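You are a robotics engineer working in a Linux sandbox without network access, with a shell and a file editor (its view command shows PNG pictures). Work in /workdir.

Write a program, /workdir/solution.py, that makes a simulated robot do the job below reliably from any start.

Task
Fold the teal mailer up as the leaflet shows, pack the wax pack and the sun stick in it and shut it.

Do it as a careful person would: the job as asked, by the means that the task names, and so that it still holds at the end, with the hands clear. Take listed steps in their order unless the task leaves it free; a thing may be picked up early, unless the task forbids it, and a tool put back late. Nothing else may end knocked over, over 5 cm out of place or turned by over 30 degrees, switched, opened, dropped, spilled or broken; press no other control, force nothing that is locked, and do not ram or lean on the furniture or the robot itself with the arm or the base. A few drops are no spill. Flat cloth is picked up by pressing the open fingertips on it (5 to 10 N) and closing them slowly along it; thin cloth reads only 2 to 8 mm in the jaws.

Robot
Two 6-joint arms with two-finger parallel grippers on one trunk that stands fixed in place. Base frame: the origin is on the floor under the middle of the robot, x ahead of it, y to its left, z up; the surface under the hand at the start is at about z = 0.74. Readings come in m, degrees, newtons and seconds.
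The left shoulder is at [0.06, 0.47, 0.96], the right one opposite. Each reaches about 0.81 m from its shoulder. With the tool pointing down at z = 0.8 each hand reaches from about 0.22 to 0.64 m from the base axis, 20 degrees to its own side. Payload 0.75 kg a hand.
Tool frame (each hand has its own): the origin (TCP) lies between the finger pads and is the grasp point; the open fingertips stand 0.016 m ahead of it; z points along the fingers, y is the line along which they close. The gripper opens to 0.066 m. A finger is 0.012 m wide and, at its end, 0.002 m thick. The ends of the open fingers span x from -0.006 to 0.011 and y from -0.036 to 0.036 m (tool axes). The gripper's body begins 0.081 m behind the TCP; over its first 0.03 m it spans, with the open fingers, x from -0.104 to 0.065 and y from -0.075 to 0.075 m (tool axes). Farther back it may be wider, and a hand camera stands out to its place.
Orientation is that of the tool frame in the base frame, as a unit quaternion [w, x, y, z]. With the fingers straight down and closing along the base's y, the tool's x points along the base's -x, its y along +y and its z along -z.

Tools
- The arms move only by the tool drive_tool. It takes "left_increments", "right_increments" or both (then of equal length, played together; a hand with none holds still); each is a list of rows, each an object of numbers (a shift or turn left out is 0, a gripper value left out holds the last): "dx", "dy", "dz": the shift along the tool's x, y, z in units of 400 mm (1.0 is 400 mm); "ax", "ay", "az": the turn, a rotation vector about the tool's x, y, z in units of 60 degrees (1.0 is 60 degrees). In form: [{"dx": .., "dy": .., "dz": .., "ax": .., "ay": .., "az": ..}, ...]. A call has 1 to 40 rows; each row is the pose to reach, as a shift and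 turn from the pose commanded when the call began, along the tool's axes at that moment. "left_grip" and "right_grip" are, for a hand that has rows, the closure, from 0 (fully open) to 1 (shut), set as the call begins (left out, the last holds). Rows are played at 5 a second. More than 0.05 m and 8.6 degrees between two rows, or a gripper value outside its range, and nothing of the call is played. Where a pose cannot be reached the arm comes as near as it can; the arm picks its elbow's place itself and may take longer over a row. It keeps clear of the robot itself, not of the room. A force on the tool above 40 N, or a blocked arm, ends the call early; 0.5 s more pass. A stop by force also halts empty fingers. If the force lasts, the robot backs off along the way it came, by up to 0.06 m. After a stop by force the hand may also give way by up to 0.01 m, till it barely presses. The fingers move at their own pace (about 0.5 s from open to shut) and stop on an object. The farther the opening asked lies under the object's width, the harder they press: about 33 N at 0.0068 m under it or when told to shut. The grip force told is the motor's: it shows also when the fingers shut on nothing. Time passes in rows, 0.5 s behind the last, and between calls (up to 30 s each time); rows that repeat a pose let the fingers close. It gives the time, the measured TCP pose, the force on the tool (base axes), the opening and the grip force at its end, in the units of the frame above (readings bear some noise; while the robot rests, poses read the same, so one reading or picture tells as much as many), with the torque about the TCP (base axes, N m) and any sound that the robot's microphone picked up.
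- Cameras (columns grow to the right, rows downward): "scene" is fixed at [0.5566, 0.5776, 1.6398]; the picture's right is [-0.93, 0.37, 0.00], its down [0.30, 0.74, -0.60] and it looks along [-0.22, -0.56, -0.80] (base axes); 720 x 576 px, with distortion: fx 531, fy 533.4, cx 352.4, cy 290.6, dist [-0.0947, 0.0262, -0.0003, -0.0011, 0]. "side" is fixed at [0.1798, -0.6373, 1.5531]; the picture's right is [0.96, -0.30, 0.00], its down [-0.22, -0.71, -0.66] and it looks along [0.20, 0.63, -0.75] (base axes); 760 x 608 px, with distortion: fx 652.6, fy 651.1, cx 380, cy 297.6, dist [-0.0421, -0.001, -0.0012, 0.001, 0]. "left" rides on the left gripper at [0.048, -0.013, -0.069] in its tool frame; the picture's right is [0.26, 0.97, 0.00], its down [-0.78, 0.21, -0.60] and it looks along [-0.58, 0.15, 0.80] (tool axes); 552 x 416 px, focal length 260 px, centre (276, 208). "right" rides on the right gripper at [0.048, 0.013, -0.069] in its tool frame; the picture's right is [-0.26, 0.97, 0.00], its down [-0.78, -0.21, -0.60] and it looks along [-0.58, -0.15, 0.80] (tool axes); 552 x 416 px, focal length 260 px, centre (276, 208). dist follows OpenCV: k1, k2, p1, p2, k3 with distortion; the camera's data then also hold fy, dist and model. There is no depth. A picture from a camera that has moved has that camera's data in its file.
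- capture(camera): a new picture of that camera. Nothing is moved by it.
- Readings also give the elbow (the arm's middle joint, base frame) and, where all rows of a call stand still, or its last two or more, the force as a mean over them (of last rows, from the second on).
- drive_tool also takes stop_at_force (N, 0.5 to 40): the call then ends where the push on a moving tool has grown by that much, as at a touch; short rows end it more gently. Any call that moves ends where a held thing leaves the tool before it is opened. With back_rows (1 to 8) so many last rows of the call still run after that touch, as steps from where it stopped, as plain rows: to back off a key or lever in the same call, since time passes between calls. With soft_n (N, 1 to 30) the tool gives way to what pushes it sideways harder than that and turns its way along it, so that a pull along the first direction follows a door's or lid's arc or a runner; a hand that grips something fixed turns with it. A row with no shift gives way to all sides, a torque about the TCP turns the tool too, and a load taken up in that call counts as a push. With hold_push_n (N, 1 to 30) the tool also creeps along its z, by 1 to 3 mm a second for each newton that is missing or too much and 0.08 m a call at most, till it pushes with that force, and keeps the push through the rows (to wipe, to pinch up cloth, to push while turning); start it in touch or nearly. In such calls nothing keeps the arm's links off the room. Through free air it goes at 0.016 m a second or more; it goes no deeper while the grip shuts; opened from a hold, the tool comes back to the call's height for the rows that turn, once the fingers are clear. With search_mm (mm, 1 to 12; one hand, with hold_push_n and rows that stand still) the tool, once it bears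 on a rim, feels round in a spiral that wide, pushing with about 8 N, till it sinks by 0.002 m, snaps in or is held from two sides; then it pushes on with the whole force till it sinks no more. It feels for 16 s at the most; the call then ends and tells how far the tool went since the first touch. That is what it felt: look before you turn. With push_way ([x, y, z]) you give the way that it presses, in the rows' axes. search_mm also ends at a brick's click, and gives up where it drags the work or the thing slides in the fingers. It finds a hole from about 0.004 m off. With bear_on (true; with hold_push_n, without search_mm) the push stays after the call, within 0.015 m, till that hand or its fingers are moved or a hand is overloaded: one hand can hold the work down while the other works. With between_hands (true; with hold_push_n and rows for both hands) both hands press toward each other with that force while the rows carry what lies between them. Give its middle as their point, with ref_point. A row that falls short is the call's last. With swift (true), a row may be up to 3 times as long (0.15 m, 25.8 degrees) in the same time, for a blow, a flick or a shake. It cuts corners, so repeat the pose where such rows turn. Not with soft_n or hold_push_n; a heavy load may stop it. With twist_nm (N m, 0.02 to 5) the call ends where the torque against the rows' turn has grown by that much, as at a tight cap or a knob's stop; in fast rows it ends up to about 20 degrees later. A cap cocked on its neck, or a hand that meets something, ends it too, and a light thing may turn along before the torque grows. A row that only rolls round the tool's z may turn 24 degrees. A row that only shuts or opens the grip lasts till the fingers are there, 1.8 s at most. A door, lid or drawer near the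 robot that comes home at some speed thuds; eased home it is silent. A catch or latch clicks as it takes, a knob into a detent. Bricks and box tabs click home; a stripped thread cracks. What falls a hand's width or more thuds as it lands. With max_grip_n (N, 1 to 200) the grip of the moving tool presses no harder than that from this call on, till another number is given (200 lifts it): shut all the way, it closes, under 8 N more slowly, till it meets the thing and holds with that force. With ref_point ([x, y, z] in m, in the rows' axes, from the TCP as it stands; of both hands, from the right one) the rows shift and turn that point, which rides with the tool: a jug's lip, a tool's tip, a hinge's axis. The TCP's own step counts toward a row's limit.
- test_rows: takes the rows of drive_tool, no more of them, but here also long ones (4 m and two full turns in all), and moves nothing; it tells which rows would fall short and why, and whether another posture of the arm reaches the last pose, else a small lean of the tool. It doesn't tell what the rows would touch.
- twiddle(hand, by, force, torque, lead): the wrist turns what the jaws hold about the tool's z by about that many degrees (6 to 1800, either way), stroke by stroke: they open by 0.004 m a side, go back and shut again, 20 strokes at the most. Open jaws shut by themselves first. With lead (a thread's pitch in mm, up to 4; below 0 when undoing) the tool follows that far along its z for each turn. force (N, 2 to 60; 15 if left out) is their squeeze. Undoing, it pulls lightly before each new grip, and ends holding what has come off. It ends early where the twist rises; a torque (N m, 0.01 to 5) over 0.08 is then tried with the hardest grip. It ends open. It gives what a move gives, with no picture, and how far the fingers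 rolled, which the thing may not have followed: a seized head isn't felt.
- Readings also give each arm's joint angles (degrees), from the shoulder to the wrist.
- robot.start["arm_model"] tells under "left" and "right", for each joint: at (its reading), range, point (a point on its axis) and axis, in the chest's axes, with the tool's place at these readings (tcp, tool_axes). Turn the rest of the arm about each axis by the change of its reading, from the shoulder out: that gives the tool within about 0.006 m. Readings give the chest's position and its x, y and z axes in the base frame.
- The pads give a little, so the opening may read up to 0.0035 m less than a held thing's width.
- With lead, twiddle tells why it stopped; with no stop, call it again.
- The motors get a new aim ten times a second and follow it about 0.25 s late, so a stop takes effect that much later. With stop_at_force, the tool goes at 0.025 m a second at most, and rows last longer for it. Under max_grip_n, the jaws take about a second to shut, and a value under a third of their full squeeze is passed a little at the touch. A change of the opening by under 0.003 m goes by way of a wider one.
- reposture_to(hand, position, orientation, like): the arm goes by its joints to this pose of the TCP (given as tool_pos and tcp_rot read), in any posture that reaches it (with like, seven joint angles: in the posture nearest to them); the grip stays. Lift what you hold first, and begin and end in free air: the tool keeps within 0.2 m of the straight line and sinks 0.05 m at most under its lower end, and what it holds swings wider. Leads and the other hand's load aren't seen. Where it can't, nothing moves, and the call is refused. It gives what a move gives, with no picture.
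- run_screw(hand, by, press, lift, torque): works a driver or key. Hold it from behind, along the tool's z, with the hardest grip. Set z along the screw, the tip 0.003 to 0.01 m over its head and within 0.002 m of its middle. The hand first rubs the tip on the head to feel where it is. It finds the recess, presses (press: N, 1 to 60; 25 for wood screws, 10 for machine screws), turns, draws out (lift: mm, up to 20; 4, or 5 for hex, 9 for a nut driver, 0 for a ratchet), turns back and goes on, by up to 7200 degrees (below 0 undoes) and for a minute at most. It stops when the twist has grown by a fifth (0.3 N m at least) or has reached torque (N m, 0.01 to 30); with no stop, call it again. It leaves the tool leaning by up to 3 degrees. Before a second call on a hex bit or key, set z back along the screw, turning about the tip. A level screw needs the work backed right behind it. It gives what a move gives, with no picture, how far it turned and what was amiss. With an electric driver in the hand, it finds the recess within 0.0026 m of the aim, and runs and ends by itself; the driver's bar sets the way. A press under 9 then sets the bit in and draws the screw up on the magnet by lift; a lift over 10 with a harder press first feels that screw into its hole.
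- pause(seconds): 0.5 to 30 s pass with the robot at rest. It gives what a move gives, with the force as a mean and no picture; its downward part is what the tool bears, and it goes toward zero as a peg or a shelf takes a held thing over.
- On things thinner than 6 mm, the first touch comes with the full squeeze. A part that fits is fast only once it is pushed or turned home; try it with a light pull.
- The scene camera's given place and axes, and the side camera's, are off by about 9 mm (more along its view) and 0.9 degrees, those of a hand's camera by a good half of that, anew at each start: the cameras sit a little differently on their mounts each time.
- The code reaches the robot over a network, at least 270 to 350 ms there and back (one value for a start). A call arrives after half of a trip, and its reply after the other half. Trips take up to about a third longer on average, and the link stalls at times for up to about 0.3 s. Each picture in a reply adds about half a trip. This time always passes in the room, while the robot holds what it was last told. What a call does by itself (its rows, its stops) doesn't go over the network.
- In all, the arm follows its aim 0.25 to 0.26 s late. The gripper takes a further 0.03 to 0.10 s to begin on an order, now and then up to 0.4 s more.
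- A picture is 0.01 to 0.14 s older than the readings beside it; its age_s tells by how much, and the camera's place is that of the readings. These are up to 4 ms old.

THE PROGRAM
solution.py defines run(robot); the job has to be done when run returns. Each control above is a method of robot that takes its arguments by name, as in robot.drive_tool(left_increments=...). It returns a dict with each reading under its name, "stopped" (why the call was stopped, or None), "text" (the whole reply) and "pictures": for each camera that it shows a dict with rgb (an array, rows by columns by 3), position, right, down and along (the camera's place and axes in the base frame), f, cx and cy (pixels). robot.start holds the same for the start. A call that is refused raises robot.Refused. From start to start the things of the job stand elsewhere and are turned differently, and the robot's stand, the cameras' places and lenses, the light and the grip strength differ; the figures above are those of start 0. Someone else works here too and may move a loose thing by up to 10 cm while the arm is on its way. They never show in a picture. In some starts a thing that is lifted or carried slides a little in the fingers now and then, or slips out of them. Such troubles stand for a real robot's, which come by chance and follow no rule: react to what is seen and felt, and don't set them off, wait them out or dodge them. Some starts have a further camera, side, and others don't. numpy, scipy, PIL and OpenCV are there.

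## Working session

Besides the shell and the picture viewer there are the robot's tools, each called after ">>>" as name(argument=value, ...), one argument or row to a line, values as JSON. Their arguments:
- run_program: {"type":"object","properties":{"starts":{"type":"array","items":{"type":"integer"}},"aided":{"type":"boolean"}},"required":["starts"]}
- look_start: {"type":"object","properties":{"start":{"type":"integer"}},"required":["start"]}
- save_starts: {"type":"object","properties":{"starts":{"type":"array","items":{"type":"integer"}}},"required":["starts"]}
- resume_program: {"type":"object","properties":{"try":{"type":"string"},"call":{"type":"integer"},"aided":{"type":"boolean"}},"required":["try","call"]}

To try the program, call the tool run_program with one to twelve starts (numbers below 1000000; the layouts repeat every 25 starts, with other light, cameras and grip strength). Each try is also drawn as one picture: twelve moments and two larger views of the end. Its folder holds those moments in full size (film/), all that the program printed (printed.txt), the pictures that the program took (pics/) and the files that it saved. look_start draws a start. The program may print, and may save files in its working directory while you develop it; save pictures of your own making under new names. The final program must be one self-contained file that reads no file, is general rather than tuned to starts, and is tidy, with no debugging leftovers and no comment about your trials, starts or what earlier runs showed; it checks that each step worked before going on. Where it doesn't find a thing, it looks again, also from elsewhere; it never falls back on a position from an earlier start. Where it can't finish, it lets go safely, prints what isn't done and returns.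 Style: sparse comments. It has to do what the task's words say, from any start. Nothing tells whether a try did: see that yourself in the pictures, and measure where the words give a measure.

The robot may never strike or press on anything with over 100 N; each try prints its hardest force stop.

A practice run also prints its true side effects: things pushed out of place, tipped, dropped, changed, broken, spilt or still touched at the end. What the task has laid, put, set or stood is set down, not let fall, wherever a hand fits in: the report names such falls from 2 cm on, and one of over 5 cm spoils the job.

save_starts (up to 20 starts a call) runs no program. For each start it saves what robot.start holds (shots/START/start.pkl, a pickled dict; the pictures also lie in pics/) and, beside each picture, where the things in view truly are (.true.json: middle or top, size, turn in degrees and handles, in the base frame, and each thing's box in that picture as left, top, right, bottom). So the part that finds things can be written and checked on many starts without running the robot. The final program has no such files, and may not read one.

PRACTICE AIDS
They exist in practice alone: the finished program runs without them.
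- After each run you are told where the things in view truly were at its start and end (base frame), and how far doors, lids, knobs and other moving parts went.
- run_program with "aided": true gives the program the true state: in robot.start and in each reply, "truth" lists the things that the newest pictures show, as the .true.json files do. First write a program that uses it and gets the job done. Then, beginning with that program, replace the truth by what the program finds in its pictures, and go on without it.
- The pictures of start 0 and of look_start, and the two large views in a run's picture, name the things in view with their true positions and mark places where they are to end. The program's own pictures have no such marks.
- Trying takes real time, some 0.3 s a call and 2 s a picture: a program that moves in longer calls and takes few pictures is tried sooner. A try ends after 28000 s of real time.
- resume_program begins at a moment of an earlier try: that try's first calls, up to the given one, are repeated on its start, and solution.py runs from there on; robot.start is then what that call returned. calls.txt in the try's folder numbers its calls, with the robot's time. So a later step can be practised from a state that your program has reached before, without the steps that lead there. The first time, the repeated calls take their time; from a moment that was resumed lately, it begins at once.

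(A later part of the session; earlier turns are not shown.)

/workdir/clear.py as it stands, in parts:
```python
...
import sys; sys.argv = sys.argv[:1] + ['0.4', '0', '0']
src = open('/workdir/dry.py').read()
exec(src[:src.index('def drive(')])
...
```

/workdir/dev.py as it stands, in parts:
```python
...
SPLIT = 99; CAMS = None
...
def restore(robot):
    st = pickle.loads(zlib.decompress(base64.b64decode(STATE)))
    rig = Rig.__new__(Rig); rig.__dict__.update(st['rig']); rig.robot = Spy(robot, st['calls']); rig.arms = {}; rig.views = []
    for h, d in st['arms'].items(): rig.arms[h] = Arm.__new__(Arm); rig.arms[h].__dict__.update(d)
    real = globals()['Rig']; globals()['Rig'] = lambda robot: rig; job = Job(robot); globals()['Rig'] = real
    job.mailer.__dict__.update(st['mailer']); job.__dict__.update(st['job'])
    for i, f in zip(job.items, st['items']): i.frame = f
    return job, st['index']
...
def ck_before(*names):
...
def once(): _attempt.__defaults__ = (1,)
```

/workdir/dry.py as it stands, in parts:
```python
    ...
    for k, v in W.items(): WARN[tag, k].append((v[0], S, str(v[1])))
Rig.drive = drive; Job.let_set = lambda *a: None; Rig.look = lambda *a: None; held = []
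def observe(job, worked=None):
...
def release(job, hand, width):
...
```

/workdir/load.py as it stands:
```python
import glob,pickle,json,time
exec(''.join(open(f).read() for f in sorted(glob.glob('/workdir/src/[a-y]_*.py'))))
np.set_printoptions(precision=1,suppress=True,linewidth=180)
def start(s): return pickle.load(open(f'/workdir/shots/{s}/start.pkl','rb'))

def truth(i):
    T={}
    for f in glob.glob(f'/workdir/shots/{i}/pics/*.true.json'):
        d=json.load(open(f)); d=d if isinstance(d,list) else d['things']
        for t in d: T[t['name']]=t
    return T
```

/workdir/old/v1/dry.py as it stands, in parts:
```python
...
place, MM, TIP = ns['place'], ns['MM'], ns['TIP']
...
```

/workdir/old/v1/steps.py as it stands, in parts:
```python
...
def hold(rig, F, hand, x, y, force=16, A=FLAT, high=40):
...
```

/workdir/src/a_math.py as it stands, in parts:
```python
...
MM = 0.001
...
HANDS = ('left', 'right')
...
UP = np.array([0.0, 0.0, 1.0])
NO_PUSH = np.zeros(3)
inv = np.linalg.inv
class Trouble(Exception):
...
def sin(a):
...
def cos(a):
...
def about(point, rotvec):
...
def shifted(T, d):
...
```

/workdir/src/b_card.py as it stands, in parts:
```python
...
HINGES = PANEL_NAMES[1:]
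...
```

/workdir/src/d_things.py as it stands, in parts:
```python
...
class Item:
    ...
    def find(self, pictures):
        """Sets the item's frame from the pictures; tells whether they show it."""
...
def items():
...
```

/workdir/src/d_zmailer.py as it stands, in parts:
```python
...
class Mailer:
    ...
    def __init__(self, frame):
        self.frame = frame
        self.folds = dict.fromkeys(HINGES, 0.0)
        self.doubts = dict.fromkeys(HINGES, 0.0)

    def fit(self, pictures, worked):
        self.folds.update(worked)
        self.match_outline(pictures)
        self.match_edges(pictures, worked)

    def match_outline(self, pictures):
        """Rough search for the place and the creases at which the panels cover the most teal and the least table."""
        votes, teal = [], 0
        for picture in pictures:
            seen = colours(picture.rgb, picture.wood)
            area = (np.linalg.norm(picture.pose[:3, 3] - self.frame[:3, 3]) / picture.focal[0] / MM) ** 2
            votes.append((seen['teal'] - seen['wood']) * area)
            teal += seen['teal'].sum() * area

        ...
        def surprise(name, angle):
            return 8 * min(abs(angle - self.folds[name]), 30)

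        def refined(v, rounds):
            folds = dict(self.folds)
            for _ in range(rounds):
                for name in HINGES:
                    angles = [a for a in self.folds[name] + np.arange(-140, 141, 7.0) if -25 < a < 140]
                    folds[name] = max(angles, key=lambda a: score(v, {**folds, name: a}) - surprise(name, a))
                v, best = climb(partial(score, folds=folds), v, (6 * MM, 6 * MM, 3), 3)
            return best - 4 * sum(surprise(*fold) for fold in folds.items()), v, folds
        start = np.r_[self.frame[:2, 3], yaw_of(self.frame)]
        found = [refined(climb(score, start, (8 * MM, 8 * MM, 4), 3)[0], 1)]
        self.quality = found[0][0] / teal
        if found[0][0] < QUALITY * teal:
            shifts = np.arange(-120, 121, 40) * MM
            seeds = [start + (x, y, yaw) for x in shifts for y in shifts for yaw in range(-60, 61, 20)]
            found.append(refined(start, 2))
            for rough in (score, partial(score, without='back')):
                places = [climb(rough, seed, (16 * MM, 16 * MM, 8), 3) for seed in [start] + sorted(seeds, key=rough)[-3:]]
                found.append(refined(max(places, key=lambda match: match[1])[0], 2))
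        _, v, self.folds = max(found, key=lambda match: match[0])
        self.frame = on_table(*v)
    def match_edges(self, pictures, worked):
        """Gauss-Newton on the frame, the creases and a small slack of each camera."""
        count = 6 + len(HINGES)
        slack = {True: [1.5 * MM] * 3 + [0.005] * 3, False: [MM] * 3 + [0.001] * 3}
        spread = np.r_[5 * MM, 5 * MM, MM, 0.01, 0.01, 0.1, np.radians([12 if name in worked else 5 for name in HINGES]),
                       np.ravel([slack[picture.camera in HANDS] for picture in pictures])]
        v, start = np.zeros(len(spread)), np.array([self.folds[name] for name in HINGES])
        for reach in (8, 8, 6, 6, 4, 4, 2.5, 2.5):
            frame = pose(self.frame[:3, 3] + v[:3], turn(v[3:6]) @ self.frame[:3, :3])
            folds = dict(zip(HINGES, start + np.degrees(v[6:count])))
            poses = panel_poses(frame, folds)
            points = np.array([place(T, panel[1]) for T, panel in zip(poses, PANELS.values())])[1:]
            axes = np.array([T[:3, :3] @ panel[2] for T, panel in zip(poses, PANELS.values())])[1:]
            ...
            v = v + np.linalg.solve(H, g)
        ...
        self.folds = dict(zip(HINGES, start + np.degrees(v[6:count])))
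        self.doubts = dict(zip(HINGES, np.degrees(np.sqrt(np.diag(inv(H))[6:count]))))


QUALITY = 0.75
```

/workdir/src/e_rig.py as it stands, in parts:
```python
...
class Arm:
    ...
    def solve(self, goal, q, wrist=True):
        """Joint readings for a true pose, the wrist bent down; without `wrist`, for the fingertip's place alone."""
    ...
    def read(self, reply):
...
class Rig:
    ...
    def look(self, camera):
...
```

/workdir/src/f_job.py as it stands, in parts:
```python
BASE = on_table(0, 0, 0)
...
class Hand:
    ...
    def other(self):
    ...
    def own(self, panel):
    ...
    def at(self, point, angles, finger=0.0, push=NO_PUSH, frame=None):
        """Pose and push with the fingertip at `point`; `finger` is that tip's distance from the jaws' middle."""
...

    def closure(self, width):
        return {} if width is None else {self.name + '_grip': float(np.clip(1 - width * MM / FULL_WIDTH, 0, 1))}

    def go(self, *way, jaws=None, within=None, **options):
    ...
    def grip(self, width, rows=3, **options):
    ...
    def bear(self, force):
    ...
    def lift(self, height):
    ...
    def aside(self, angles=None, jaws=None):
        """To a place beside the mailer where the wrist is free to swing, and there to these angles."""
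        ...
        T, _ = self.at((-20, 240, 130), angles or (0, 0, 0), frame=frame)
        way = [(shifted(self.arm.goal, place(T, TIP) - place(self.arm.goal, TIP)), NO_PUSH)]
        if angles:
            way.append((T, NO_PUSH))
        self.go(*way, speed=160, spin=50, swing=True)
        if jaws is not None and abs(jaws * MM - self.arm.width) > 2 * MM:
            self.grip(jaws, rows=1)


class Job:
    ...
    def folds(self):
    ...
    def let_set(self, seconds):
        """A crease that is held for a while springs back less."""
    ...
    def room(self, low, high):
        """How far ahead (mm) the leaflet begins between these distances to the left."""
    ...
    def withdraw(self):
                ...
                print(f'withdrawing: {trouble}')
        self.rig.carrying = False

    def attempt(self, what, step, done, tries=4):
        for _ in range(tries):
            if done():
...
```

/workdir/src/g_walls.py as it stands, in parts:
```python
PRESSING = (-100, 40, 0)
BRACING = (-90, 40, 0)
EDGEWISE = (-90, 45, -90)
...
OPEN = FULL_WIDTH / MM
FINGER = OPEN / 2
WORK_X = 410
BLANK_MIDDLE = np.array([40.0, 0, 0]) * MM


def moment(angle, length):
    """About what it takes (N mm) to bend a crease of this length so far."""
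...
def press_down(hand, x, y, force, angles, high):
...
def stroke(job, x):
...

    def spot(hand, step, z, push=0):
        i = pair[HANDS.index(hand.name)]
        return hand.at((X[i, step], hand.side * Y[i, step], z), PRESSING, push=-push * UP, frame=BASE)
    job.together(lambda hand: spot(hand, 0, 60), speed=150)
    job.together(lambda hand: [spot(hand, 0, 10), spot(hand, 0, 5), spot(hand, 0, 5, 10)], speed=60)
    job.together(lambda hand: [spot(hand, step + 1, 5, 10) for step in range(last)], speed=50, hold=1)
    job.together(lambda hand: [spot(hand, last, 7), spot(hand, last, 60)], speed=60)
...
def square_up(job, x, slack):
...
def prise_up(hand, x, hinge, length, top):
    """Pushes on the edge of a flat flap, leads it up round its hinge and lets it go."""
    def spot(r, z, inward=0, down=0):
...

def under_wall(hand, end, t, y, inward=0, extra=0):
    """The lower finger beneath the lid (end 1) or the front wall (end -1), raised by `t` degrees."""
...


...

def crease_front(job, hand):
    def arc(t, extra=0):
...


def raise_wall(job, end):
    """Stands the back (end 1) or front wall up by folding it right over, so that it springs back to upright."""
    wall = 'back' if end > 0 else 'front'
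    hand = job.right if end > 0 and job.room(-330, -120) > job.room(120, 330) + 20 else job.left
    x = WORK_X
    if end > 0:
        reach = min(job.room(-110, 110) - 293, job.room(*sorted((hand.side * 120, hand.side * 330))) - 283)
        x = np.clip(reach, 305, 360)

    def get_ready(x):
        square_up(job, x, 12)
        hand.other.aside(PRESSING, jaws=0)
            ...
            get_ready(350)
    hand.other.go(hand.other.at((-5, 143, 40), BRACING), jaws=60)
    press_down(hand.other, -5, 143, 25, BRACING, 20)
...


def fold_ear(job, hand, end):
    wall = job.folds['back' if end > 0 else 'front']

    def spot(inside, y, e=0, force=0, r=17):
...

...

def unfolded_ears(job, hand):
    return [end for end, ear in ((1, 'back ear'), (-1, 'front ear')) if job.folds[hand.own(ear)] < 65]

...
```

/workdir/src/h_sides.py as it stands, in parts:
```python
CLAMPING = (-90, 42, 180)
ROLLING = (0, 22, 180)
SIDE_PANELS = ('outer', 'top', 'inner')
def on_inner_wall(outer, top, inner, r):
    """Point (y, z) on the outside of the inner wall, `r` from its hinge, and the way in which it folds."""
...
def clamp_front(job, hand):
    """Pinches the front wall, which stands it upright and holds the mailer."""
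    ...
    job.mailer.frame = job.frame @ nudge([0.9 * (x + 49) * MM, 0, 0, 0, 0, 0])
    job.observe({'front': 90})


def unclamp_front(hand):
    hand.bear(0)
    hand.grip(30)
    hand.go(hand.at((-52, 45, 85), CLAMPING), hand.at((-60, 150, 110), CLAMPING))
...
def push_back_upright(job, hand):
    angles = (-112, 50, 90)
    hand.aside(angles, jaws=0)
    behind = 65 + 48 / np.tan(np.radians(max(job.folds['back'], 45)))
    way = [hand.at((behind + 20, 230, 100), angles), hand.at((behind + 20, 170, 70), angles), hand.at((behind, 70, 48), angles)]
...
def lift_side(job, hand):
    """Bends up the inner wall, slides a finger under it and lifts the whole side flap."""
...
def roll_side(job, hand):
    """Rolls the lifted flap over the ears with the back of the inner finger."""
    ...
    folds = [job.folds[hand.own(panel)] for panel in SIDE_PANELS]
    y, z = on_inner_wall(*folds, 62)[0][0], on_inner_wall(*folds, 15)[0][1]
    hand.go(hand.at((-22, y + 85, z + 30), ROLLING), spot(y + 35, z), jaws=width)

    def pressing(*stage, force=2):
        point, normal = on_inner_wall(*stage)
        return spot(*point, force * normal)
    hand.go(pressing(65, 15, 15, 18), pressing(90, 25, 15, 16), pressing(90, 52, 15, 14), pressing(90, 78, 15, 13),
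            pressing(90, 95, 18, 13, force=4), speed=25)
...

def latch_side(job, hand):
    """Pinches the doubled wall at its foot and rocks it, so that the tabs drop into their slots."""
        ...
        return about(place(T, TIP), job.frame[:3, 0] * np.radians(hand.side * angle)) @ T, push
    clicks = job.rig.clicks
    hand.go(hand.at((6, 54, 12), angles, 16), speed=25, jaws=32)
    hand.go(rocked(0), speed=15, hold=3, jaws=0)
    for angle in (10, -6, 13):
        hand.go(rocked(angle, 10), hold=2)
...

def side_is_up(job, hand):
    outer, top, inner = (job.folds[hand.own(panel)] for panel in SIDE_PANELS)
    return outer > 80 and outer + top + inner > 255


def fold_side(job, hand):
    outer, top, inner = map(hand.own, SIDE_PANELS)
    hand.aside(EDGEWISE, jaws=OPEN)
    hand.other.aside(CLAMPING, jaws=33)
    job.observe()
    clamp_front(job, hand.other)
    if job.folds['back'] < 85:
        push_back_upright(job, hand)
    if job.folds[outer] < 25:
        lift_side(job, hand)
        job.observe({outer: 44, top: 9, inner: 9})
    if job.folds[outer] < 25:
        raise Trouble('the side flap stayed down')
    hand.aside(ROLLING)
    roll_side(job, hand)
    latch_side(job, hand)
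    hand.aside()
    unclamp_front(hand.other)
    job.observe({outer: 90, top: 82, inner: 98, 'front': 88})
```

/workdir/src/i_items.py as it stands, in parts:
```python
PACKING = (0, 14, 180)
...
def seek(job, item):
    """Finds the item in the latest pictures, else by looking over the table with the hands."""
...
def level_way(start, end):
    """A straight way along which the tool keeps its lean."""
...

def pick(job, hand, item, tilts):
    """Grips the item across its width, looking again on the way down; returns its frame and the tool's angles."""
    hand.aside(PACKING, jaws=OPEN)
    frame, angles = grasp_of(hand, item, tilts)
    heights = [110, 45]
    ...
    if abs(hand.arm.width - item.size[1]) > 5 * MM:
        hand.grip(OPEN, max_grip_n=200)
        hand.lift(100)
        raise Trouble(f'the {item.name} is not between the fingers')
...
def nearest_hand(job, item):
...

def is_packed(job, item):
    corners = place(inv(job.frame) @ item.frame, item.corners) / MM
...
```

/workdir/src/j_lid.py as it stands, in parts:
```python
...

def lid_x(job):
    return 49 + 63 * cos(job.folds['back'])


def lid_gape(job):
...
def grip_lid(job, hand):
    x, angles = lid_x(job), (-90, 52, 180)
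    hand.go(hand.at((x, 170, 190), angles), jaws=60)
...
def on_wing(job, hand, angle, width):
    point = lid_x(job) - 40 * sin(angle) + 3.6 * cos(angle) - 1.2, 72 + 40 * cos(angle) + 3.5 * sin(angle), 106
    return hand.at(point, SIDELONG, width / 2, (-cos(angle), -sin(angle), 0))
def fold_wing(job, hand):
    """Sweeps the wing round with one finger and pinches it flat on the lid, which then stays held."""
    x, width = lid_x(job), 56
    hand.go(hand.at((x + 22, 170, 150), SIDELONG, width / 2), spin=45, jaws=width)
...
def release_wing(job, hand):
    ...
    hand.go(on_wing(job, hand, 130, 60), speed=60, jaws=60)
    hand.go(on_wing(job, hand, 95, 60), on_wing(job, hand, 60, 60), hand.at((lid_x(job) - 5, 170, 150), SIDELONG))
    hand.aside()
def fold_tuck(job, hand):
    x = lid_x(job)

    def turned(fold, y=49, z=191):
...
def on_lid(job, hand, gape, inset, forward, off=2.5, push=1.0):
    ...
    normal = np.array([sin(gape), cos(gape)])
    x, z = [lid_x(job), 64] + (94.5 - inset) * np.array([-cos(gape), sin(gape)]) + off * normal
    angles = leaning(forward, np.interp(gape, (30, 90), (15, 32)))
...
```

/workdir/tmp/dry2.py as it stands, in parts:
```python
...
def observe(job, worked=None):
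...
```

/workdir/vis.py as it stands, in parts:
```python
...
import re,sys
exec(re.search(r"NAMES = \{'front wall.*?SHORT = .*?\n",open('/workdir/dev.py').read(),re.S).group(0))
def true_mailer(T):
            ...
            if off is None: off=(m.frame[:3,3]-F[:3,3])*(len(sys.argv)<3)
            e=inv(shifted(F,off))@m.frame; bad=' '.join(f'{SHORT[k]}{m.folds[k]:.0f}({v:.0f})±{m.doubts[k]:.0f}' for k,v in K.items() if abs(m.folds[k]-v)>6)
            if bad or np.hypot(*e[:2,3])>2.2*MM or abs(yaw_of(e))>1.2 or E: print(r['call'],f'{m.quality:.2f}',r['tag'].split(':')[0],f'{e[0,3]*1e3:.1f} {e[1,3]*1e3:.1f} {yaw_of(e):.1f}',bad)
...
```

View /workdir/tmp/m.png

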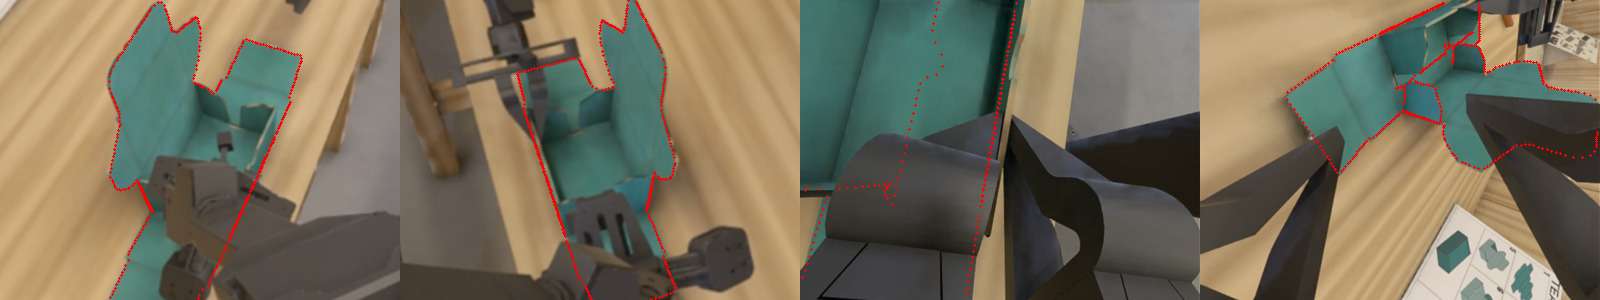

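```bash
cd /workdir && grep -E "HEARD|latch_side|roll_side:" runs/055_start3/full.txt | cut -c1-175; grep -E "HEARD|latch_side|roll_side:" runs/055_start9/full.txt | cut -c1-175
```

```text
     [419] roll_side:1340 r tip [ -1.4 228.9  53.2] miss [ 0.6  1.5 -1.2] f [-4.  5.  3.] w 35.9  | 398 11 -1/0
     [422] roll_side:1345 r tip [ 0.  85.3 56.5] miss [ 2.   3.3 -3.5] f [ 0. -3.  7.] w 36.1 rt=92 ro=88 ri=43 rfe=90 rbe=90 | 398 11 -1/0
     [426] roll_side:1348 r tip [-1.2 72.7 32.3] miss [ 0.8 -0.3 -1.7] f [-3.  5.  4.] w 35.9 ri=50 rt=98 | 398 11 -1/0
     [429] latch_side:1359 r tip [ 6.5 70.1 10.5] miss [ 0.5  0.1 -1.5] f [-6.  7.  4.] w 32.2 ri=60 | 398 11 -1/0
     [432] latch_side:1360 r tip [ 8.8 79.3 10.6] miss [ 2.8 -0.7 -3.4] f [  7. -12.  -6.] w 8.3 ri=111 rt=69 | 400 12 -2/0
   [435] HEARD latch_side:1362 click
     [435] latch_side:1362 r tip [ 8.4 81.6 10.2] miss [ 2.4  1.6 -3.8] f [-5. 10. 11.] w 11.2 ri=99 rt=81 | 400 11 -2/0
     [438] latch_side:1365 r tip [ 6.7 84.6  7.6] miss [ 0.7  4.6 -6.4] f [  5. -10.  -5.] w 25.1  | 400 11 -2/0
     [441] latch_side:1366 r tip [-27.1 191.6 119.3] miss [ 2.9  1.6 -0.7] f [ 5. -7. -2.] w 25.1  | 400 11 -2/0
     [492] roll_side:1340 l tip [ -4.5 222.3  62.4] miss [-2.5 -1.3  1.1] f [-5.  4.  2.] w 35.8  | 403 7 -3/0
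     [495] roll_side:1345 l tip [-2.7 83.4 61.4] miss [-0.7  1.4  1.3] f [-2. -0.  9.] w 36.2 lt=87 li=31 lo=91 lfe=100 lbe=98 | 403 8 -3/0
     [499] roll_side:1348 l tip [-4.1 68.4 34.3] miss [-2.1 -4.6  0.3] f [-3.  3.  4.] w 36.2 li=54 lbe=94 | 403 8 -3/0
     [502] latch_side:1359 l tip [ 4.6 69.7 12.3] miss [-1.5 -0.3  0.3] f [-6.  6.  3.] w 35.4 li=70 lfe=94 | 404 8 -3/0
     [505] latch_side:1360 l tip [ 7.1 79.7 12.5] miss [ 1.1 -0.3 -1.5] f [  8. -11.  -5.] w 8.0 li=111 lfe=90 lbe=90 lt=69 | 405 7 -2/0
   [508] HEARD latch_side:1362 click
     [508] latch_side:1362 l tip [ 6.2 81.7 11.7] miss [ 0.2  1.7 -2.3] f [-3.  9. 11.] w 11.0 li=100 lt=80 | 405 7 -2/0
     [511] latch_side:1365 l tip [ 4.8 82.3 10. ] miss [-1.2  2.3 -4. ] f [ 6. -7. -5.] w 25.1  | 405 7 -2/0
     [514] latch_side:1366 l tip [-31.4 189.6 120. ] miss [-1.4 -0.4  0. ] f [ 4. -6. -2.] w 25.1  | 405 8 -2/0
     [557] roll_side:1340 l tip [-4.1 87.1 77. ] miss [-2.1  0.5 -0.9] f [-5.  7.  2.] w 35.8 lbe=90 | 405 9 -2/1
     [560] roll_side:1345 l tip [-3.8 88.9 53. ] miss [-1.8  6.9 -7. ] f [ 1. -1.  2.] w 35.8  | 405 9 -2/0
     [564] roll_side:1348 l tip [-2.6 71.2 32.6] miss [-0.6 -1.8 -1.4] f [-1.  2.  3.] w 35.8  | 405 9 -2/0
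     [567] latch_side:1359 l tip [ 5.  70.8 11.5] miss [-1.   0.8 -0.5] f [-5.  7.  3.] w 31.7  | 405 9 -2/0
     [570] latch_side:1360 l tip [ 6.7 79.  11.6] miss [ 0.7 -1.  -2.4] f [  8. -11.  -2.] w 8.3  | 406 9 -2/0
     [573] latch_side:1362 l tip [ 6.6 81.2 11.2] miss [ 0.6  1.2 -2.8] f [-4.  9. 11.] w 11.1  | 406 9 -2/1
     [576] latch_side:1362 l tip [ 4.  80.5  9.6] miss [-2.   0.5 -4.4] f [  9. -12.  -0.] w 9.0  | 404 10 -1/0
     [579] latch_side:1362 l tip [ 6.5 83.1  8.8] miss [ 0.5  3.1 -5.2] f [-5. 11. 10.] w 14.1  | 405 9 -2/0
     [582] latch_side:1365 l tip [ 4.2 81.7 10.8] miss [-1.8  1.7 -3.2] f [ 6. -8. -5.] w 25.6  | 405 9 -2/0
     [585] latch_side:1366 l tip [-30.7 189.9 120.4] miss [-0.7 -0.1  0.4] f [ 5. -6. -3.] w 25.6  | 405 9 -2/0
     [415] roll_side:1340 r tip [ -3.5 223.9  61.4] miss [-1.5 -0.4  0.3] f [-4.  5.  3.] w 35.8  | 407 -15 4/0
     [418] roll_side:1345 r tip [-0.2 83.8 63.6] miss [1.8 1.9 3.6] f [-2.  0. 16.] w 35.6 rt=85 ri=20 ro=91 rfe=109 B=67 | 407 -15 4/0
     [422] roll_side:1348 r tip [-3.3 70.5 34.1] miss [-1.3 -2.5  0.1] f [-5.  5.  5.] w 36.0 ri=53 rt=91 rfe=90 rbe=89 | 408 -14 4/0
     [425] latch_side:1359 r tip [ 7.  70.2 11.1] miss [ 1.   0.2 -0.9] f [-4.  2.  4.] w 32.2 ri=68 | 408 -14 4/0
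     [428] latch_side:1360 r tip [ 8.6 79.6 11.9] miss [ 2.6 -0.4 -2.1] f [  8. -10.  -6.] w 8.0 ri=112 rt=68 | 409 -13 4/0
     [431] latch_side:1362 r tip [ 7.  81.4 11.1] miss [ 1.   1.4 -2.9] f [-5. 10. 13.] w 11.2 ri=101 rt=79 | 408 -14 4/0
     [434] latch_side:1362 r tip [ 6.5 80.2 10.2] miss [ 0.5  0.2 -3.8] f [  9. -10.   0.] w 9.1  | 408 -15 4/0
   [437] HEARD latch_side:1362 click
     [437] latch_side:1362 r tip [ 7.9 82.7  9. ] miss [ 1.9  2.7 -5. ] f [-6. 12. 11.] w 14.0 ri=97 rt=83 | 409 -14 4/0
     [440] latch_side:1365 r tip [ 6.1 82.   9.7] miss [ 0.1  2.  -4.3] f [ 6. -7. -5.] w 25.2  | 409 -14 4/0
     [443] latch_side:1366 r tip [-31.  190.5 118.9] miss [-1.   0.4 -1.1] f [ 5. -6. -2.] w 25.2  | 409 -14 4/0
     [500] roll_side:1340 l tip [ -1.7 224.6  60.7] miss [ 0.3  1.  -0.6] f [-3.  5.  2.] w 35.9  | 412 -18 3/0
     [503] roll_side:1345 l tip [ 0.9 83.9 64.4] miss [2.9 1.9 4.4] f [-3.  1. 15.] w 35.8 lt=84 li=22 lo=91 lfe=107 | 413 -18 2/0
     [507] roll_side:1348 l tip [-1.2 71.1 32.4] miss [ 0.8 -1.9 -1.6] f [-2.  3.  3.] w 36.1 li=57 lt=89 lfe=89 lbe=89 | 413 -18 2/0
     [510] latch_side:1359 l tip [ 6.5 69.7 11.5] miss [ 0.5 -0.3 -0.5] f [-6.  6.  3.] w 32.4 li=70 | 413 -18 2/0
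     [513] latch_side:1360 l tip [ 8.3 80.  11.4] miss [ 2.3 -0.  -2.6] f [  6. -11.  -4.] w 8.1 li=110 lt=70 | 414 -19 2/0
   [516] HEARD latch_side:1362 click
     [516] latch_side:1362 l tip [ 7.9 82.  10.4] miss [ 1.9  2.  -3.6] f [-4.  7. 11.] w 11.7 li=100 lt=81 | 414 -18 2/0
     [519] latch_side:1365 l tip [ 8.2 84.6  8.9] miss [ 2.2  4.6 -5.1] f [ 6. -8. -5.] w 24.8  | 414 -18 2/0
     [522] latch_side:1366 l tip [-27.9 191.6 120.3] miss [2.1 1.6 0.3] f [ 5. -7. -2.] w 24.8  | 414 -18 2/0
```

```bash
cd /workdir && python3 - <<'E'
p='src/g_walls.py'; s=open(p).read()
old=s[s.index('def under_wall'):s.index('def crease_front')]
new='''def beneath(hand, end, t, r, y, angles, below, extra=0):
    """The lower finger beneath the back (end 1) or front wall (end -1), `r` from its foot, raising it by `t` degrees."""
    force = moment(t, 160) / r + extra
    point = end * (49 + r * cos(t) + below * sin(t)), y, max(2.5, 1.3 + r * sin(t) - below * cos(t))
    return hand.at(point, angles, FINGER, (-end * force * sin(t), 0, force * cos(t)))


def lift_wall(job, hand, end):
    """Bends up the wall's ear, slides a finger under it and lifts the wall off the table."""
    wall, holder = WALLS[end], hand.other
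    ear = hand.own(f'{wall} ear')

    def under(t, y, extra=0):
        angles = -90 - end * np.interp(t, (10, 60), (0, 10)), np.interp(t, (10, 50), (58, 64)), -90
        return beneath(hand, end, t, 47, y, angles, 2 + 3 * sin(t), extra)
    if job.folds[ear] < 9:
        press_down(holder, end * 75, 40, 20, (-90 if end > 0 else -105, 40, 0), 40)
        prise_up(hand, end * 75, 80, 45, 36)
        holder.lift(15)
        job.observe({ear: 16})
        if job.folds[ear] < 6:
            raise Trouble(f'the {ear} stayed flat')
    press_down(holder, -24 if end > 0 else -30, 15, 25, (-88, 27, 0), 20)
    angles = (-90, 58, -90)
    hand.go(hand.at((end * 90, 150, 20), angles, FINGER), hand.at((end * 90, 134, 3), angles, FINGER), spin=45, within=1.2)
    hand.go(hand.at((end * 90, 120, 2), angles, FINGER), under(0, 84), speed=30)
    hand.go(*[under(t, np.interp(t, (5, 25), (84, 70))) for t in (10, 20, 30, 45, 67 + 4 * end)], speed=50)
    hand.go(under(40, 70, -0.5), under(18, 70, -0.5), under(18, 150), speed=80)
    holder.lift(15)
    job.observe({wall: 23})
    if job.folds[wall] < 13:
        raise Trouble(f'the {wall} wall stayed flat')


def crease_back(job, hand):
    def under(t, y=67, extra=0):
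        angles = np.interp(t, (80, 150), (-85, -102)), np.interp(t, (0, 40), (58, 68)), np.interp(t, (10, 90), (-90, 0))
        return beneath(hand, 1, t, np.interp(t, (100, 145), (105, 80)), y, angles, 2, extra)
    low = job.folds['back'] - 6
    hand.go(under(low, 160), under(low), speed=80)
    hand.go(*map(under, np.linspace(low, 138, 9)[1:]), speed=50)
    hand.go(under(147, extra=6), speed=30)
    job.let_set(30)
    hand.go(*map(under, (140, 120, 100, 85, 70, 60)), under(60, 160))


'''
s=s.replace(old,new)
old=s[s.index('def raise_wall'):s.index("    hand.other.go(hand.other.at((-5, 143, 40), BRACING)")]
new='''def raise_wall(job, end):
    """Stands the back (end 1) or front wall up by folding it right over, so that it springs back to upright."""
    wall = WALLS[end]
    hand = job.right if end > 0 and job.room(-330, -120) > job.room(120, 330) + 20 else job.left
    square_up(job, np.clip(job.room(-110, 110) - 293, 345, 360) if end > 0 else WORK_X, 12)
    hand.other.aside(PRESSING, jaws=0)
    hand.aside(EDGEWISE, jaws=OPEN)
    job.observe()
    if job.folds[wall] < 13:
        lift_wall(job, hand, end)
'''
s=s.replace(old,new)
s=s.replace("WORK_X = 410\n","WORK_X = 410\nWALLS = {1: 'back', -1: 'front'}\n")
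s=s.replace("    wall = job.folds['back' if end > 0 else 'front']\n","    wall = job.folds[WALLS[end]]\n")
s=s.replace("return [end for end, ear in ((1, 'back ear'), (-1, 'front ear')) if job.folds[hand.own(ear)] < 65]","return [end for end, wall in WALLS.items() if job.folds[hand.own(f'{wall} ear')] < 65]")
s=s.replace('''    def spot(hand, step, z, push=0):
        i = pair[HANDS.index(hand.name)]
        return hand.at((X[i, step], hand.side * Y[i, step], z), PRESSING, push=-push * UP, frame=BASE)
''','''    def spot(hand, step, z, push=0):
        i = pair[HANDS.index(hand.name)]
        P = np.c_[X[i], hand.side * Y[i], np.full(len(frames), z)]
        along = P[step] - P[max(step - 1, 0)]
        return hand.at(P[step], PRESSING, push=push * (0.35 * along / (np.linalg.norm(along) + 1) - UP), frame=BASE)
''')
open(p,'w').write(s)

p='src/d_zmailer.py'; s=open(p).read()
s=s.replace("        self.doubts = dict.fromkeys(HINGES, 0.0)\n","        self.held = set()\n")
s=s.replace('''        self.folds.update(worked)
        self.match_outline(pictures)
''','''        before = dict(self.folds)
        self.folds.update(worked)
        self.match_outline(pictures, before)
''')
s=s.replace("def match_outline(self, pictures):","def match_outline(self, pictures, before):")
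s=s.replace('''            return 8 * min(abs(angle - self.folds[name]), 30)
''','''            beyond = abs(angle - np.clip(angle, *sorted((before[name], self.folds[name]))))
            return 8 * min(abs(angle - self.folds[name]), 30) + 12 * np.clip(beyond - 15, 0, 60)
''')
s=s.replace('''                for name in HINGES:
                    angles''','''                for name in (name for name in HINGES if name not in self.held):
                    angles''')
s=s.replace('''        spread = np.r_[5 * MM, 5 * MM, MM, 0.01, 0.01, 0.1, np.radians([12 if name in worked else 5 for name in HINGES]),
''','''        doubts = [0.1 if name in self.held else 12 if name in worked else 5 for name in HINGES]
        spread = np.r_[5 * MM, 5 * MM, MM, 0.01, 0.01, 0.1, np.radians(doubts),
''')
s=s.replace("        self.doubts = dict(zip(HINGES, np.degrees(np.sqrt(np.diag(inv(H))[6:count]))))\n","")
s=s.replace("\n\nQUALITY = 0.75\n","").replace("QUALITY * teal","0.75 * teal")
s=s.replace('''    def fit(self, pictures, worked):''','''    def hold(self, folds):
        """Creases that a clamp or a latch keeps at these angles."""
        self.folds.update(folds)
        self.held |= set(folds)

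    def fit(self, pictures, worked):''')
open(p,'w').write(s.rstrip('\n')+'\n\n\n')
E
tail -5 src/d_zmailer.py | cat -A | cut -c1-80; sed -i 's/±{m.doubts\[k\]:.0f}//' vis.py
```

```text
            v = v + np.linalg.solve(H, g)$
        self.frame = on_table(*(self.frame[:2, 3] + v[:2]), yaw_of(self.frame) +
        self.folds = dict(zip(HINGES, start + np.degrees(v[6:count])))$
$
$
```

```bash
cd /workdir && python3 - <<'E'
p='src/h_sides.py'; s=open(p).read()
s=s.replace('''    job.observe({'front': 90})


def unclamp_front(hand):
    hand.bear(0)
''','''    job.mailer.hold({'front': 90})
    job.observe()


def unclamp_front(job, hand):
    job.mailer.held.discard('front')
    hand.bear(0)
''')
s=s.replace('''    angles = (-112, 50, 90)
    hand.aside(angles, jaws=0)
''','''    if job.folds['back'] > 84:
        return
    angles = (-112, 50, 90)
    hand.aside(angles, jaws=0)
''')
s=s.replace('''    y, z = on_inner_wall(*folds, 62)[0][0], on_inner_wall(*folds, 15)[0][1]
    hand.go(hand.at((-22, y + 85, z + 30), ROLLING), spot(y + 35, z), jaws=width)

    def pressing(*stage, force=2):
        point, normal = on_inner_wall(*stage)
        return spot(*point, force * normal)
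''','''    curled = folds[1] + folds[2] > 60
    y, z = max(on_inner_wall(*folds, r)[0][0] for r in (0, 62)), on_inner_wall(*folds, 15)[0][1] - 10 * curled
    hand.go(hand.at((-22, y + 85, z + 30), ROLLING), spot(y + 35, z), jaws=width)

    def pressing(outer, top, inner, r, force=2):
        point, normal = on_inner_wall(outer, max(top, folds[1]), max(inner, folds[2]), r)
        if curled and top < 30:
            point, normal = on_inner_wall(outer, 0, 0, -14)
        return spot(*point, force * normal)
''')
s=s.replace('''    clicks = job.rig.clicks
    hand.go(hand.at((6, 54, 12)''','''    hand.go(hand.at((6, 54, 12)''')
s=s.replace("def latch_side(job, hand):","def latch_side(job, hand, clicks):")
s=s.replace("for angle in (10, -6, 13):","for angle in (11, -6, 14, -6, 16):")
old=s[s.index('def side_is_up'):]
new='''def side_is_up(job, hand):
    return hand.own('inner') in job.mailer.held and job.folds[hand.own('outer')] > 80


def fold_side(job, hand):
    outer, top, inner = map(hand.own, SIDE_PANELS)
    hand.aside(EDGEWISE, jaws=OPEN)
    hand.other.aside(CLAMPING, jaws=33)
    job.observe()
    clamp_front(job, hand.other)
    push_back_upright(job, hand)
    if job.folds[outer] < 25:
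        lift_side(job, hand)
        job.observe({outer: 44, top: 9, inner: 9})
    if job.folds[outer] < 25:
        raise Trouble('the side flap stayed down')
    stood, clicks = job.folds[outer] > 84, job.rig.clicks
    hand.aside(ROLLING)
    roll_side(job, hand)
    latch_side(job, hand, clicks)
    if stood or job.rig.clicks > clicks:
        job.mailer.hold({top: 82, inner: 98, hand.own('front ear'): 90, hand.own('back ear'): 90})
    hand.aside()
    job.observe({outer: 90, top: 82, inner: 98})
    if side_is_up(job, hand.other):
        push_back_upright(job, hand)
    unclamp_front(job, hand.other)


'''
s=s.replace(old,new)
open(p,'w').write(s)

p='src/f_job.py'; s=open(p).read()
s=s.replace('''        way = [(shifted(self.arm.goal, place(T, TIP) - place(self.arm.goal, TIP)), NO_PUSH)]
        if angles:
            way.append((T, NO_PUSH))
        self.go(*way, speed=160, spin=50, swing=True)
''','''        way = [(shifted(self.arm.goal, place(T, TIP) - place(self.arm.goal, TIP)), NO_PUSH)]
        if not self.reaches(way[0][0]):
            way = [(T, NO_PUSH)]
        elif angles:
            way.append((T, NO_PUSH))
        self.go(*way, speed=160, spin=50, swing=True)
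''')
s=s.replace('''    def closure(self, width):''','''    def reaches(self, T):
        try:
            self.arm.solve(T, self.arm.aimed)
        except Trouble:
            return False
        return True

    def closure(self, width):''')
s=s.replace('''        self.rig.carrying = False

    def attempt''','''        self.rig.carrying = False
        self.mailer.held.discard('front')

    def attempt''')
open(p,'w').write(s)

p='src/i_items.py'; s=open(p).read()
s=s.replace('''def pick(job, hand, item, tilts):''','''def pick(job, hand, item, tilts, jaws=OPEN):''')
s=s.replace("    hand.aside(PACKING, jaws=OPEN)\n","    hand.aside(PACKING, jaws=jaws)\n")
s=s.replace("        hand.grip(OPEN, max_grip_n=200)\n","        hand.grip(jaws, max_grip_n=200)\n")
old=s[s.index('def is_packed'):]
new='''def corners_in_mailer(job, item):
    return place(inv(job.frame) @ item.frame, item.corners)[:, :2] / MM


def is_packed(job, item):
    return np.all(np.abs(corners_in_mailer(job, item)) < (52, 57))


def pack(job, item):
    job.observe()
    seek(job, item)
    inside = np.all(np.abs(corners_in_mailer(job, item).mean(0)) < (49, 80))
    hand = nearest_hand(job, item)
    hand.other.aside(PACKING)
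    frame, angles = pick(job, hand, item, (14,), item.size[1] / MM + 14 if inside else OPEN)
    y = hand.side * item.slot

    def held(z):
        T, push = hand.at((6, y, z), PACKING)
        return about(place(T, TIP), job.frame[:3, 0] * np.radians(5) * np.sign(item.slot)) @ T, push
    if inside:
        hand.go(hand.at((2, 0, 22), angles, frame=frame), held(22), speed=40, within=1.2)
    else:
        hand.go(*level_way(hand.at((2, 0, 20), angles, frame=frame), hand.at((0, 170, 22), PACKING)))
        hand.go(hand.at((0, 150, 92), PACKING), held(92), held(22), speed=80, within=1.2)
    hand.go(held(10.5), speed=30, hold=1)
    release(job, hand, item.size[1] / MM + 4)
    hand.go(held(100))
    if not item.find([job.rig.look(hand.name)]):
        raise Trouble(f'the {item.name} is not in the mailer')
    hand.go(hand.at((-10, 150, 120), PACKING))
    hand.aside()


'''
s=s.replace(old,new)
open(p,'w').write(s)

p='src/j_lid.py'; s=open(p).read()
s=s.replace('''def lid_x(job):
    return 49 + 63 * cos(job.folds['back'])
''','''def lid_x(job, z):
    """Where the standing lid is at this height."""
    return 49 + 63 * cos(job.folds['back']) - (z - 64) * cos(lid_gape(job))
''')
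s=s.replace("x, angles = lid_x(job), (-90, 52, 180)","x, angles = lid_x(job, 151), (-90, 52, 180)")
s=s.replace("point = lid_x(job) - 40","point = lid_x(job, 106) - 40")
s=s.replace("x, width = lid_x(job), 56","x, width = lid_x(job, 106), 56")
s=s.replace("hand.at((lid_x(job) - 5, 170, 150)","hand.at((lid_x(job, 106) - 5, 170, 150)")
s=s.replace("    x = lid_x(job)\n","    x = lid_x(job, 158.5)\n")
s=s.replace("[lid_x(job), 64]","[np.interp(gape, (80, 90), (49, lid_x(job, 64))), 64]")
open(p,'w').write(s)
E
python3 - <<'E'
p='/workdir/dev.py'; s=open(p).read()
s=s.replace("job.mailer.__dict__.update(st['mailer']);","job.mailer.__dict__.update(st['mailer']); job.mailer.held = set(job.mailer.held);")
open(p,'w').write(s)
p='/workdir/dry.py'; s=open(p).read()
s=s.replace("Rig.drive = drive;","_latch = latch_side\ndef latch_side(job, hand, clicks): _latch(job, hand, clicks); job.rig.clicks += 1\nRig.drive = drive;")
open(p,'w').write(s)
E
./dry.py 2>&1 | tail -12 | cut -c1-300; python3 vis.py 055_start3,055_start9 | cut -c1-150 | grep -E "F|B|li|ri|fits|lo|ro" | tail -20
```

```text
0 xb=0.347 297 2388; 1 xb=0.345 304 2440; 2 xb=0.355 297 2367; 3 xb=0.360 311 2513; 4 xb=0.360 304 2459; 5 xb=0.345 297 2402; 6 xb=0.360 297 2378; 7 xb=0.347 297 2380; 8 xb=0.360 304 2437; 9 xb=0.360 297 2372; 10 xb=0.360 304 2419; 11 xb=0.355 297 2371; 12 xb=0.360 304 2467; 13 xb=0.360 297 2376; 14
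press_down:1077<lift_wall:1173 hands 21 rail/stalk x25 worst 0
press_down:1078<lift_wall:1173 hands 21 rail/stalk x25 worst 0
fold_ear:1249 hands 17 rail/rail x25 worst 0
latch_side:1374 hands 12 finger/rail x25 worst 0
pick:1472 platform 8 rail [7]
pick:1473 platform 7 rail [7]
262 0.81 fold_ears 0.5 0.5 0.3 F80(86)
359 0.78 fold_side -1.2 0.5 -0.1 F138(90) ri12(19) lt-6(1) rt5(-2)
388 0.80 clamp_front 0.4 0.3 -0.5 rfe88(95)
399 0.78 push_back_upright 0.8 0.1 -0.4 rfe87(95)
417 0.77 fold_side 1.0 -0.1 -0.4 ri14(21) rt9(1) rfe87(95)
473 0.82 clamp_front 0.9 1.4 0.3 rbe102(90) rfe81(90)
525 0.73 fold_side 0.7 0.2 -0.6 li-12(100) lbe104(90) rbe102(90)
533 0.77 fold_side 0.5 0.1 -0.5 lt73(80) li-23(100) rbe102(90) lbe104(90)
544 0.79 clamp_front 0.8 0.2 -0.2 rbe102(90) li-24(100) lt73(80) rfe81(89)
555 0.76 push_back_upright 0.4 0.5 -0.4 rfe82(89) rbe102(90) li-24(100) lt72(80)
629 0.71 pack 1.1 -0.5 0.3 li104(97) rbe102(90) lbe104(90)
666 0.60 pack 0.1 0.4 -0.6 rbe102(89) li103(92)
055_start3 42 fits 2.3 s each; quality [0.6, 0.71, 0.73, 0.73, 0.75, 0.76, 0.77, 0.77, 0.78, 0.78, 0.79, 0.79, 0.8, 0.8, 0.8, 0.81, 0.81, 0.82, 0.82, 
383 0.87 clamp_front -1.0 -0.3 -0.3 rfe87(100)
394 0.85 push_back_upright -0.7 -0.4 -0.4 rfe87(100)
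474 0.81 clamp_front -0.7 1.0 -0.1 rfe83(89) rt71(82) rbe104(90)
485 0.77 push_back_upright -1.3 0.1 -0.6 rfe83(89) rt69(82) rbe103(90)
055_start9 39 fits 1.2 s each; quality [0.77, 0.77, 0.81, 0.81, 0.81, 0.81, 0.82, 0.82, 0.82, 0.83, 0.84, 0.84, 0.85, 0.85, 0.85, 0.85, 0.85, 0.86, 0.
```

```bash
cd /workdir && cat > x1.py <<'E'
WATCH=["shut_lid","fold_wing","fold_tuck","grip_lid","release_wing"]; ck_before("shut_lid"); CAMS=["scene","side"]; once(); SPLIT=3
_restore = restore
def restore(robot):
    job, i = _restore(robot)
    for h in HANDS: job.mailer.hold({f'{h} top': 82, f'{h} inner': 98, f'{h} front ear': 90, f'{h} back ear': 90})
    return job, i
E
./build.py x1.py 055_start3 9
```

```text
055_start3 call 596
```

>>> resume_program(
  try="055_start3",
  call=596,
  aided=true,
)

```text
start 3: the program ran to its end; ended at 1631 s after 218 calls; force stops 0; side effects: none; picture: runs/056_start3/film.png
truly, at the start (base frame, m): teal mailer middle [0.505, -0.101, 0.741], turned 95.0 degrees; wax pack middle [0.518, 0.278, 0.75], turned 167.0 degrees; teal mailer inside top [0.501, -0.102, 0.743], turned 95.0 degrees; sun stick middle [0.471, -0.398, 0.749], turned 143.0 degrees; teal mailer left back ear middle [0.436, -0.209, 0.741], turned to 0.0 degrees (shut 90.0, open 0.0); teal mailer left lid wing middle [0.356, -0.21, 0.741], turned to 0.0 degrees (shut 90.0, open 0.0); teal mailer left wall top middle [0.519, -0.25, 0.741], turned to -0.0 degrees (shut 90.0, open 0.0); teal mailer left inner wall middle [0.522, -0.284, 0.741], turned to -0.0 degrees (shut 90.0, open 0.0); teal mailer left outer wall middle [0.516, -0.216, 0.741], turned to -0.0 degrees (shut 90.0, open 0.0); teal mailer back wall middle [0.425, -0.109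, 0.741], turned to -0.0 degrees (shut 90.0, open 0.0); teal mailer lid middle [0.346, -0.116, 0.741], turned to -0.0 degrees (shut 90.0, open 0.0); teal mailer left front ear middle [0.593, -0.195, 0.741], turned to -0.0 degrees (shut 90.0, open 0.0); teal mailer tuck flap middle [0.272, -0.123, 0.741], turned to -0.0 degrees (shut 90.0, open 0.0); teal mailer right lid wing middle [0.338, -0.021, 0.741], turned to 0.0 degrees (shut 90.0, open 0.0); teal mailer front wall middle [0.585, -0.094, 0.741], turned to 0.0 degrees (shut 90.0, open 0.0); teal mailer right back ear middle [0.417, -0.008, 0.741], turned to 0.0 degrees (shut 90.0, open 0.0)
truly, at the end (base frame, m): teal mailer middle [0.409, 0.005, 0.741], turned -90.0 degrees; wax pack middle [0.414, 0.029, 0.753], turned -1.0 degrees; teal mailer left wall top middle [0.41, 0.085, 0.805], turned to 81.9 degrees (shut 90.0, open 0.0); teal mailer left lid wing middle [0.406, 0.072, 0.814], turned to 103.2 degrees (shut 90.0, open 0.0); teal mailer left outer wall middle [0.41, 0.088, 0.773], turned to 89.6 degrees (shut 90.0, open 0.0); teal mailer right wall top middle [0.409, -0.075, 0.805], turned to 81.9 degrees (shut 90.0, open 0.0); teal mailer right lid wing middle [0.405, -0.063, 0.813], turned to 101.1 degrees (shut 90.0, open 0.0); teal mailer right outer wall middle [0.409, -0.079, 0.773], turned to 89.6 degrees (shut 90.0, open 0.0); teal mailer right front ear middle [0.382, -0.075, 0.771], turned to 90.0 degrees (shut 90.0, open 0.0); teal mailer right inner wall middle [0.409, -0.071, 0.775], turned to 97.4 degrees (shut 90.0, open 0.0); teal mailer tuck flap middle [0.354, 0.005, 0.85], turned to 54.4 degrees (shut 90.0, open 0.0); teal mailer lid middle [0.418, 0.005, 0.832], turned to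 53.3 degrees (shut 90.0, open 0.0); teal mailer front wall middle [0.361, 0.005, 0.773], turned to 91.2 degrees (shut 90.0, open 0.0); teal mailer back wall middle [0.458, 0.005, 0.773], turned to 91.2 degrees (shut 90.0, open 0.0)
truly, parts that move: teal mailer left back ear turns from 90 (shut) to 0 (open) degrees: 0 at the start, -28.7 to 164.7 on the way, 89.8 at the end; teal mailer left lid wing turns from 90 (shut) to 0 (open) degrees: 0 at the start, 0 to 172 on the way, 103.2 at the end; teal mailer left wall top turns from 90 (shut) to 0 (open) degrees: -0 at the start, -0 to 88.2 on the way, 81.9 at the end; teal mailer left inner wall turns from 90 (shut) to 0 (open) degrees: -0 at the start, -0.1 to 111.3 on the way, 97.4 at the end; teal mailer left outer wall turns from 90 (shut) to 0 (open) degrees: -0 at the start, -1.9 to 90.7 on the way, 89.6 at the end; teal mailer back wall turns from 90 (shut) to 0 (open) degrees: -0 at the start, -0.1 to 92.9 on the way, 91.2 at the end; teal mailer lid turns from 90 (shut) to 0 (open) degrees: -0 at the start, -0.6 to 86.6 on the way, 53.3 at the end; teal mailer left front ear turns from 90 (shut) to 0 (open) degrees: -0 at the start, -17.2 to 167.7 on the way, 89.8 at the end
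[814] Not done: shutting the lid
calls 814 clock 1628.7 F=90 B=89 Lid=53 Tk=54 lo=90 lt=82 li=97 lfe=90 lbe=90 lw=104 ro=90 rt=82 ri=98 rfe=89 rbe=90 rw=102
```

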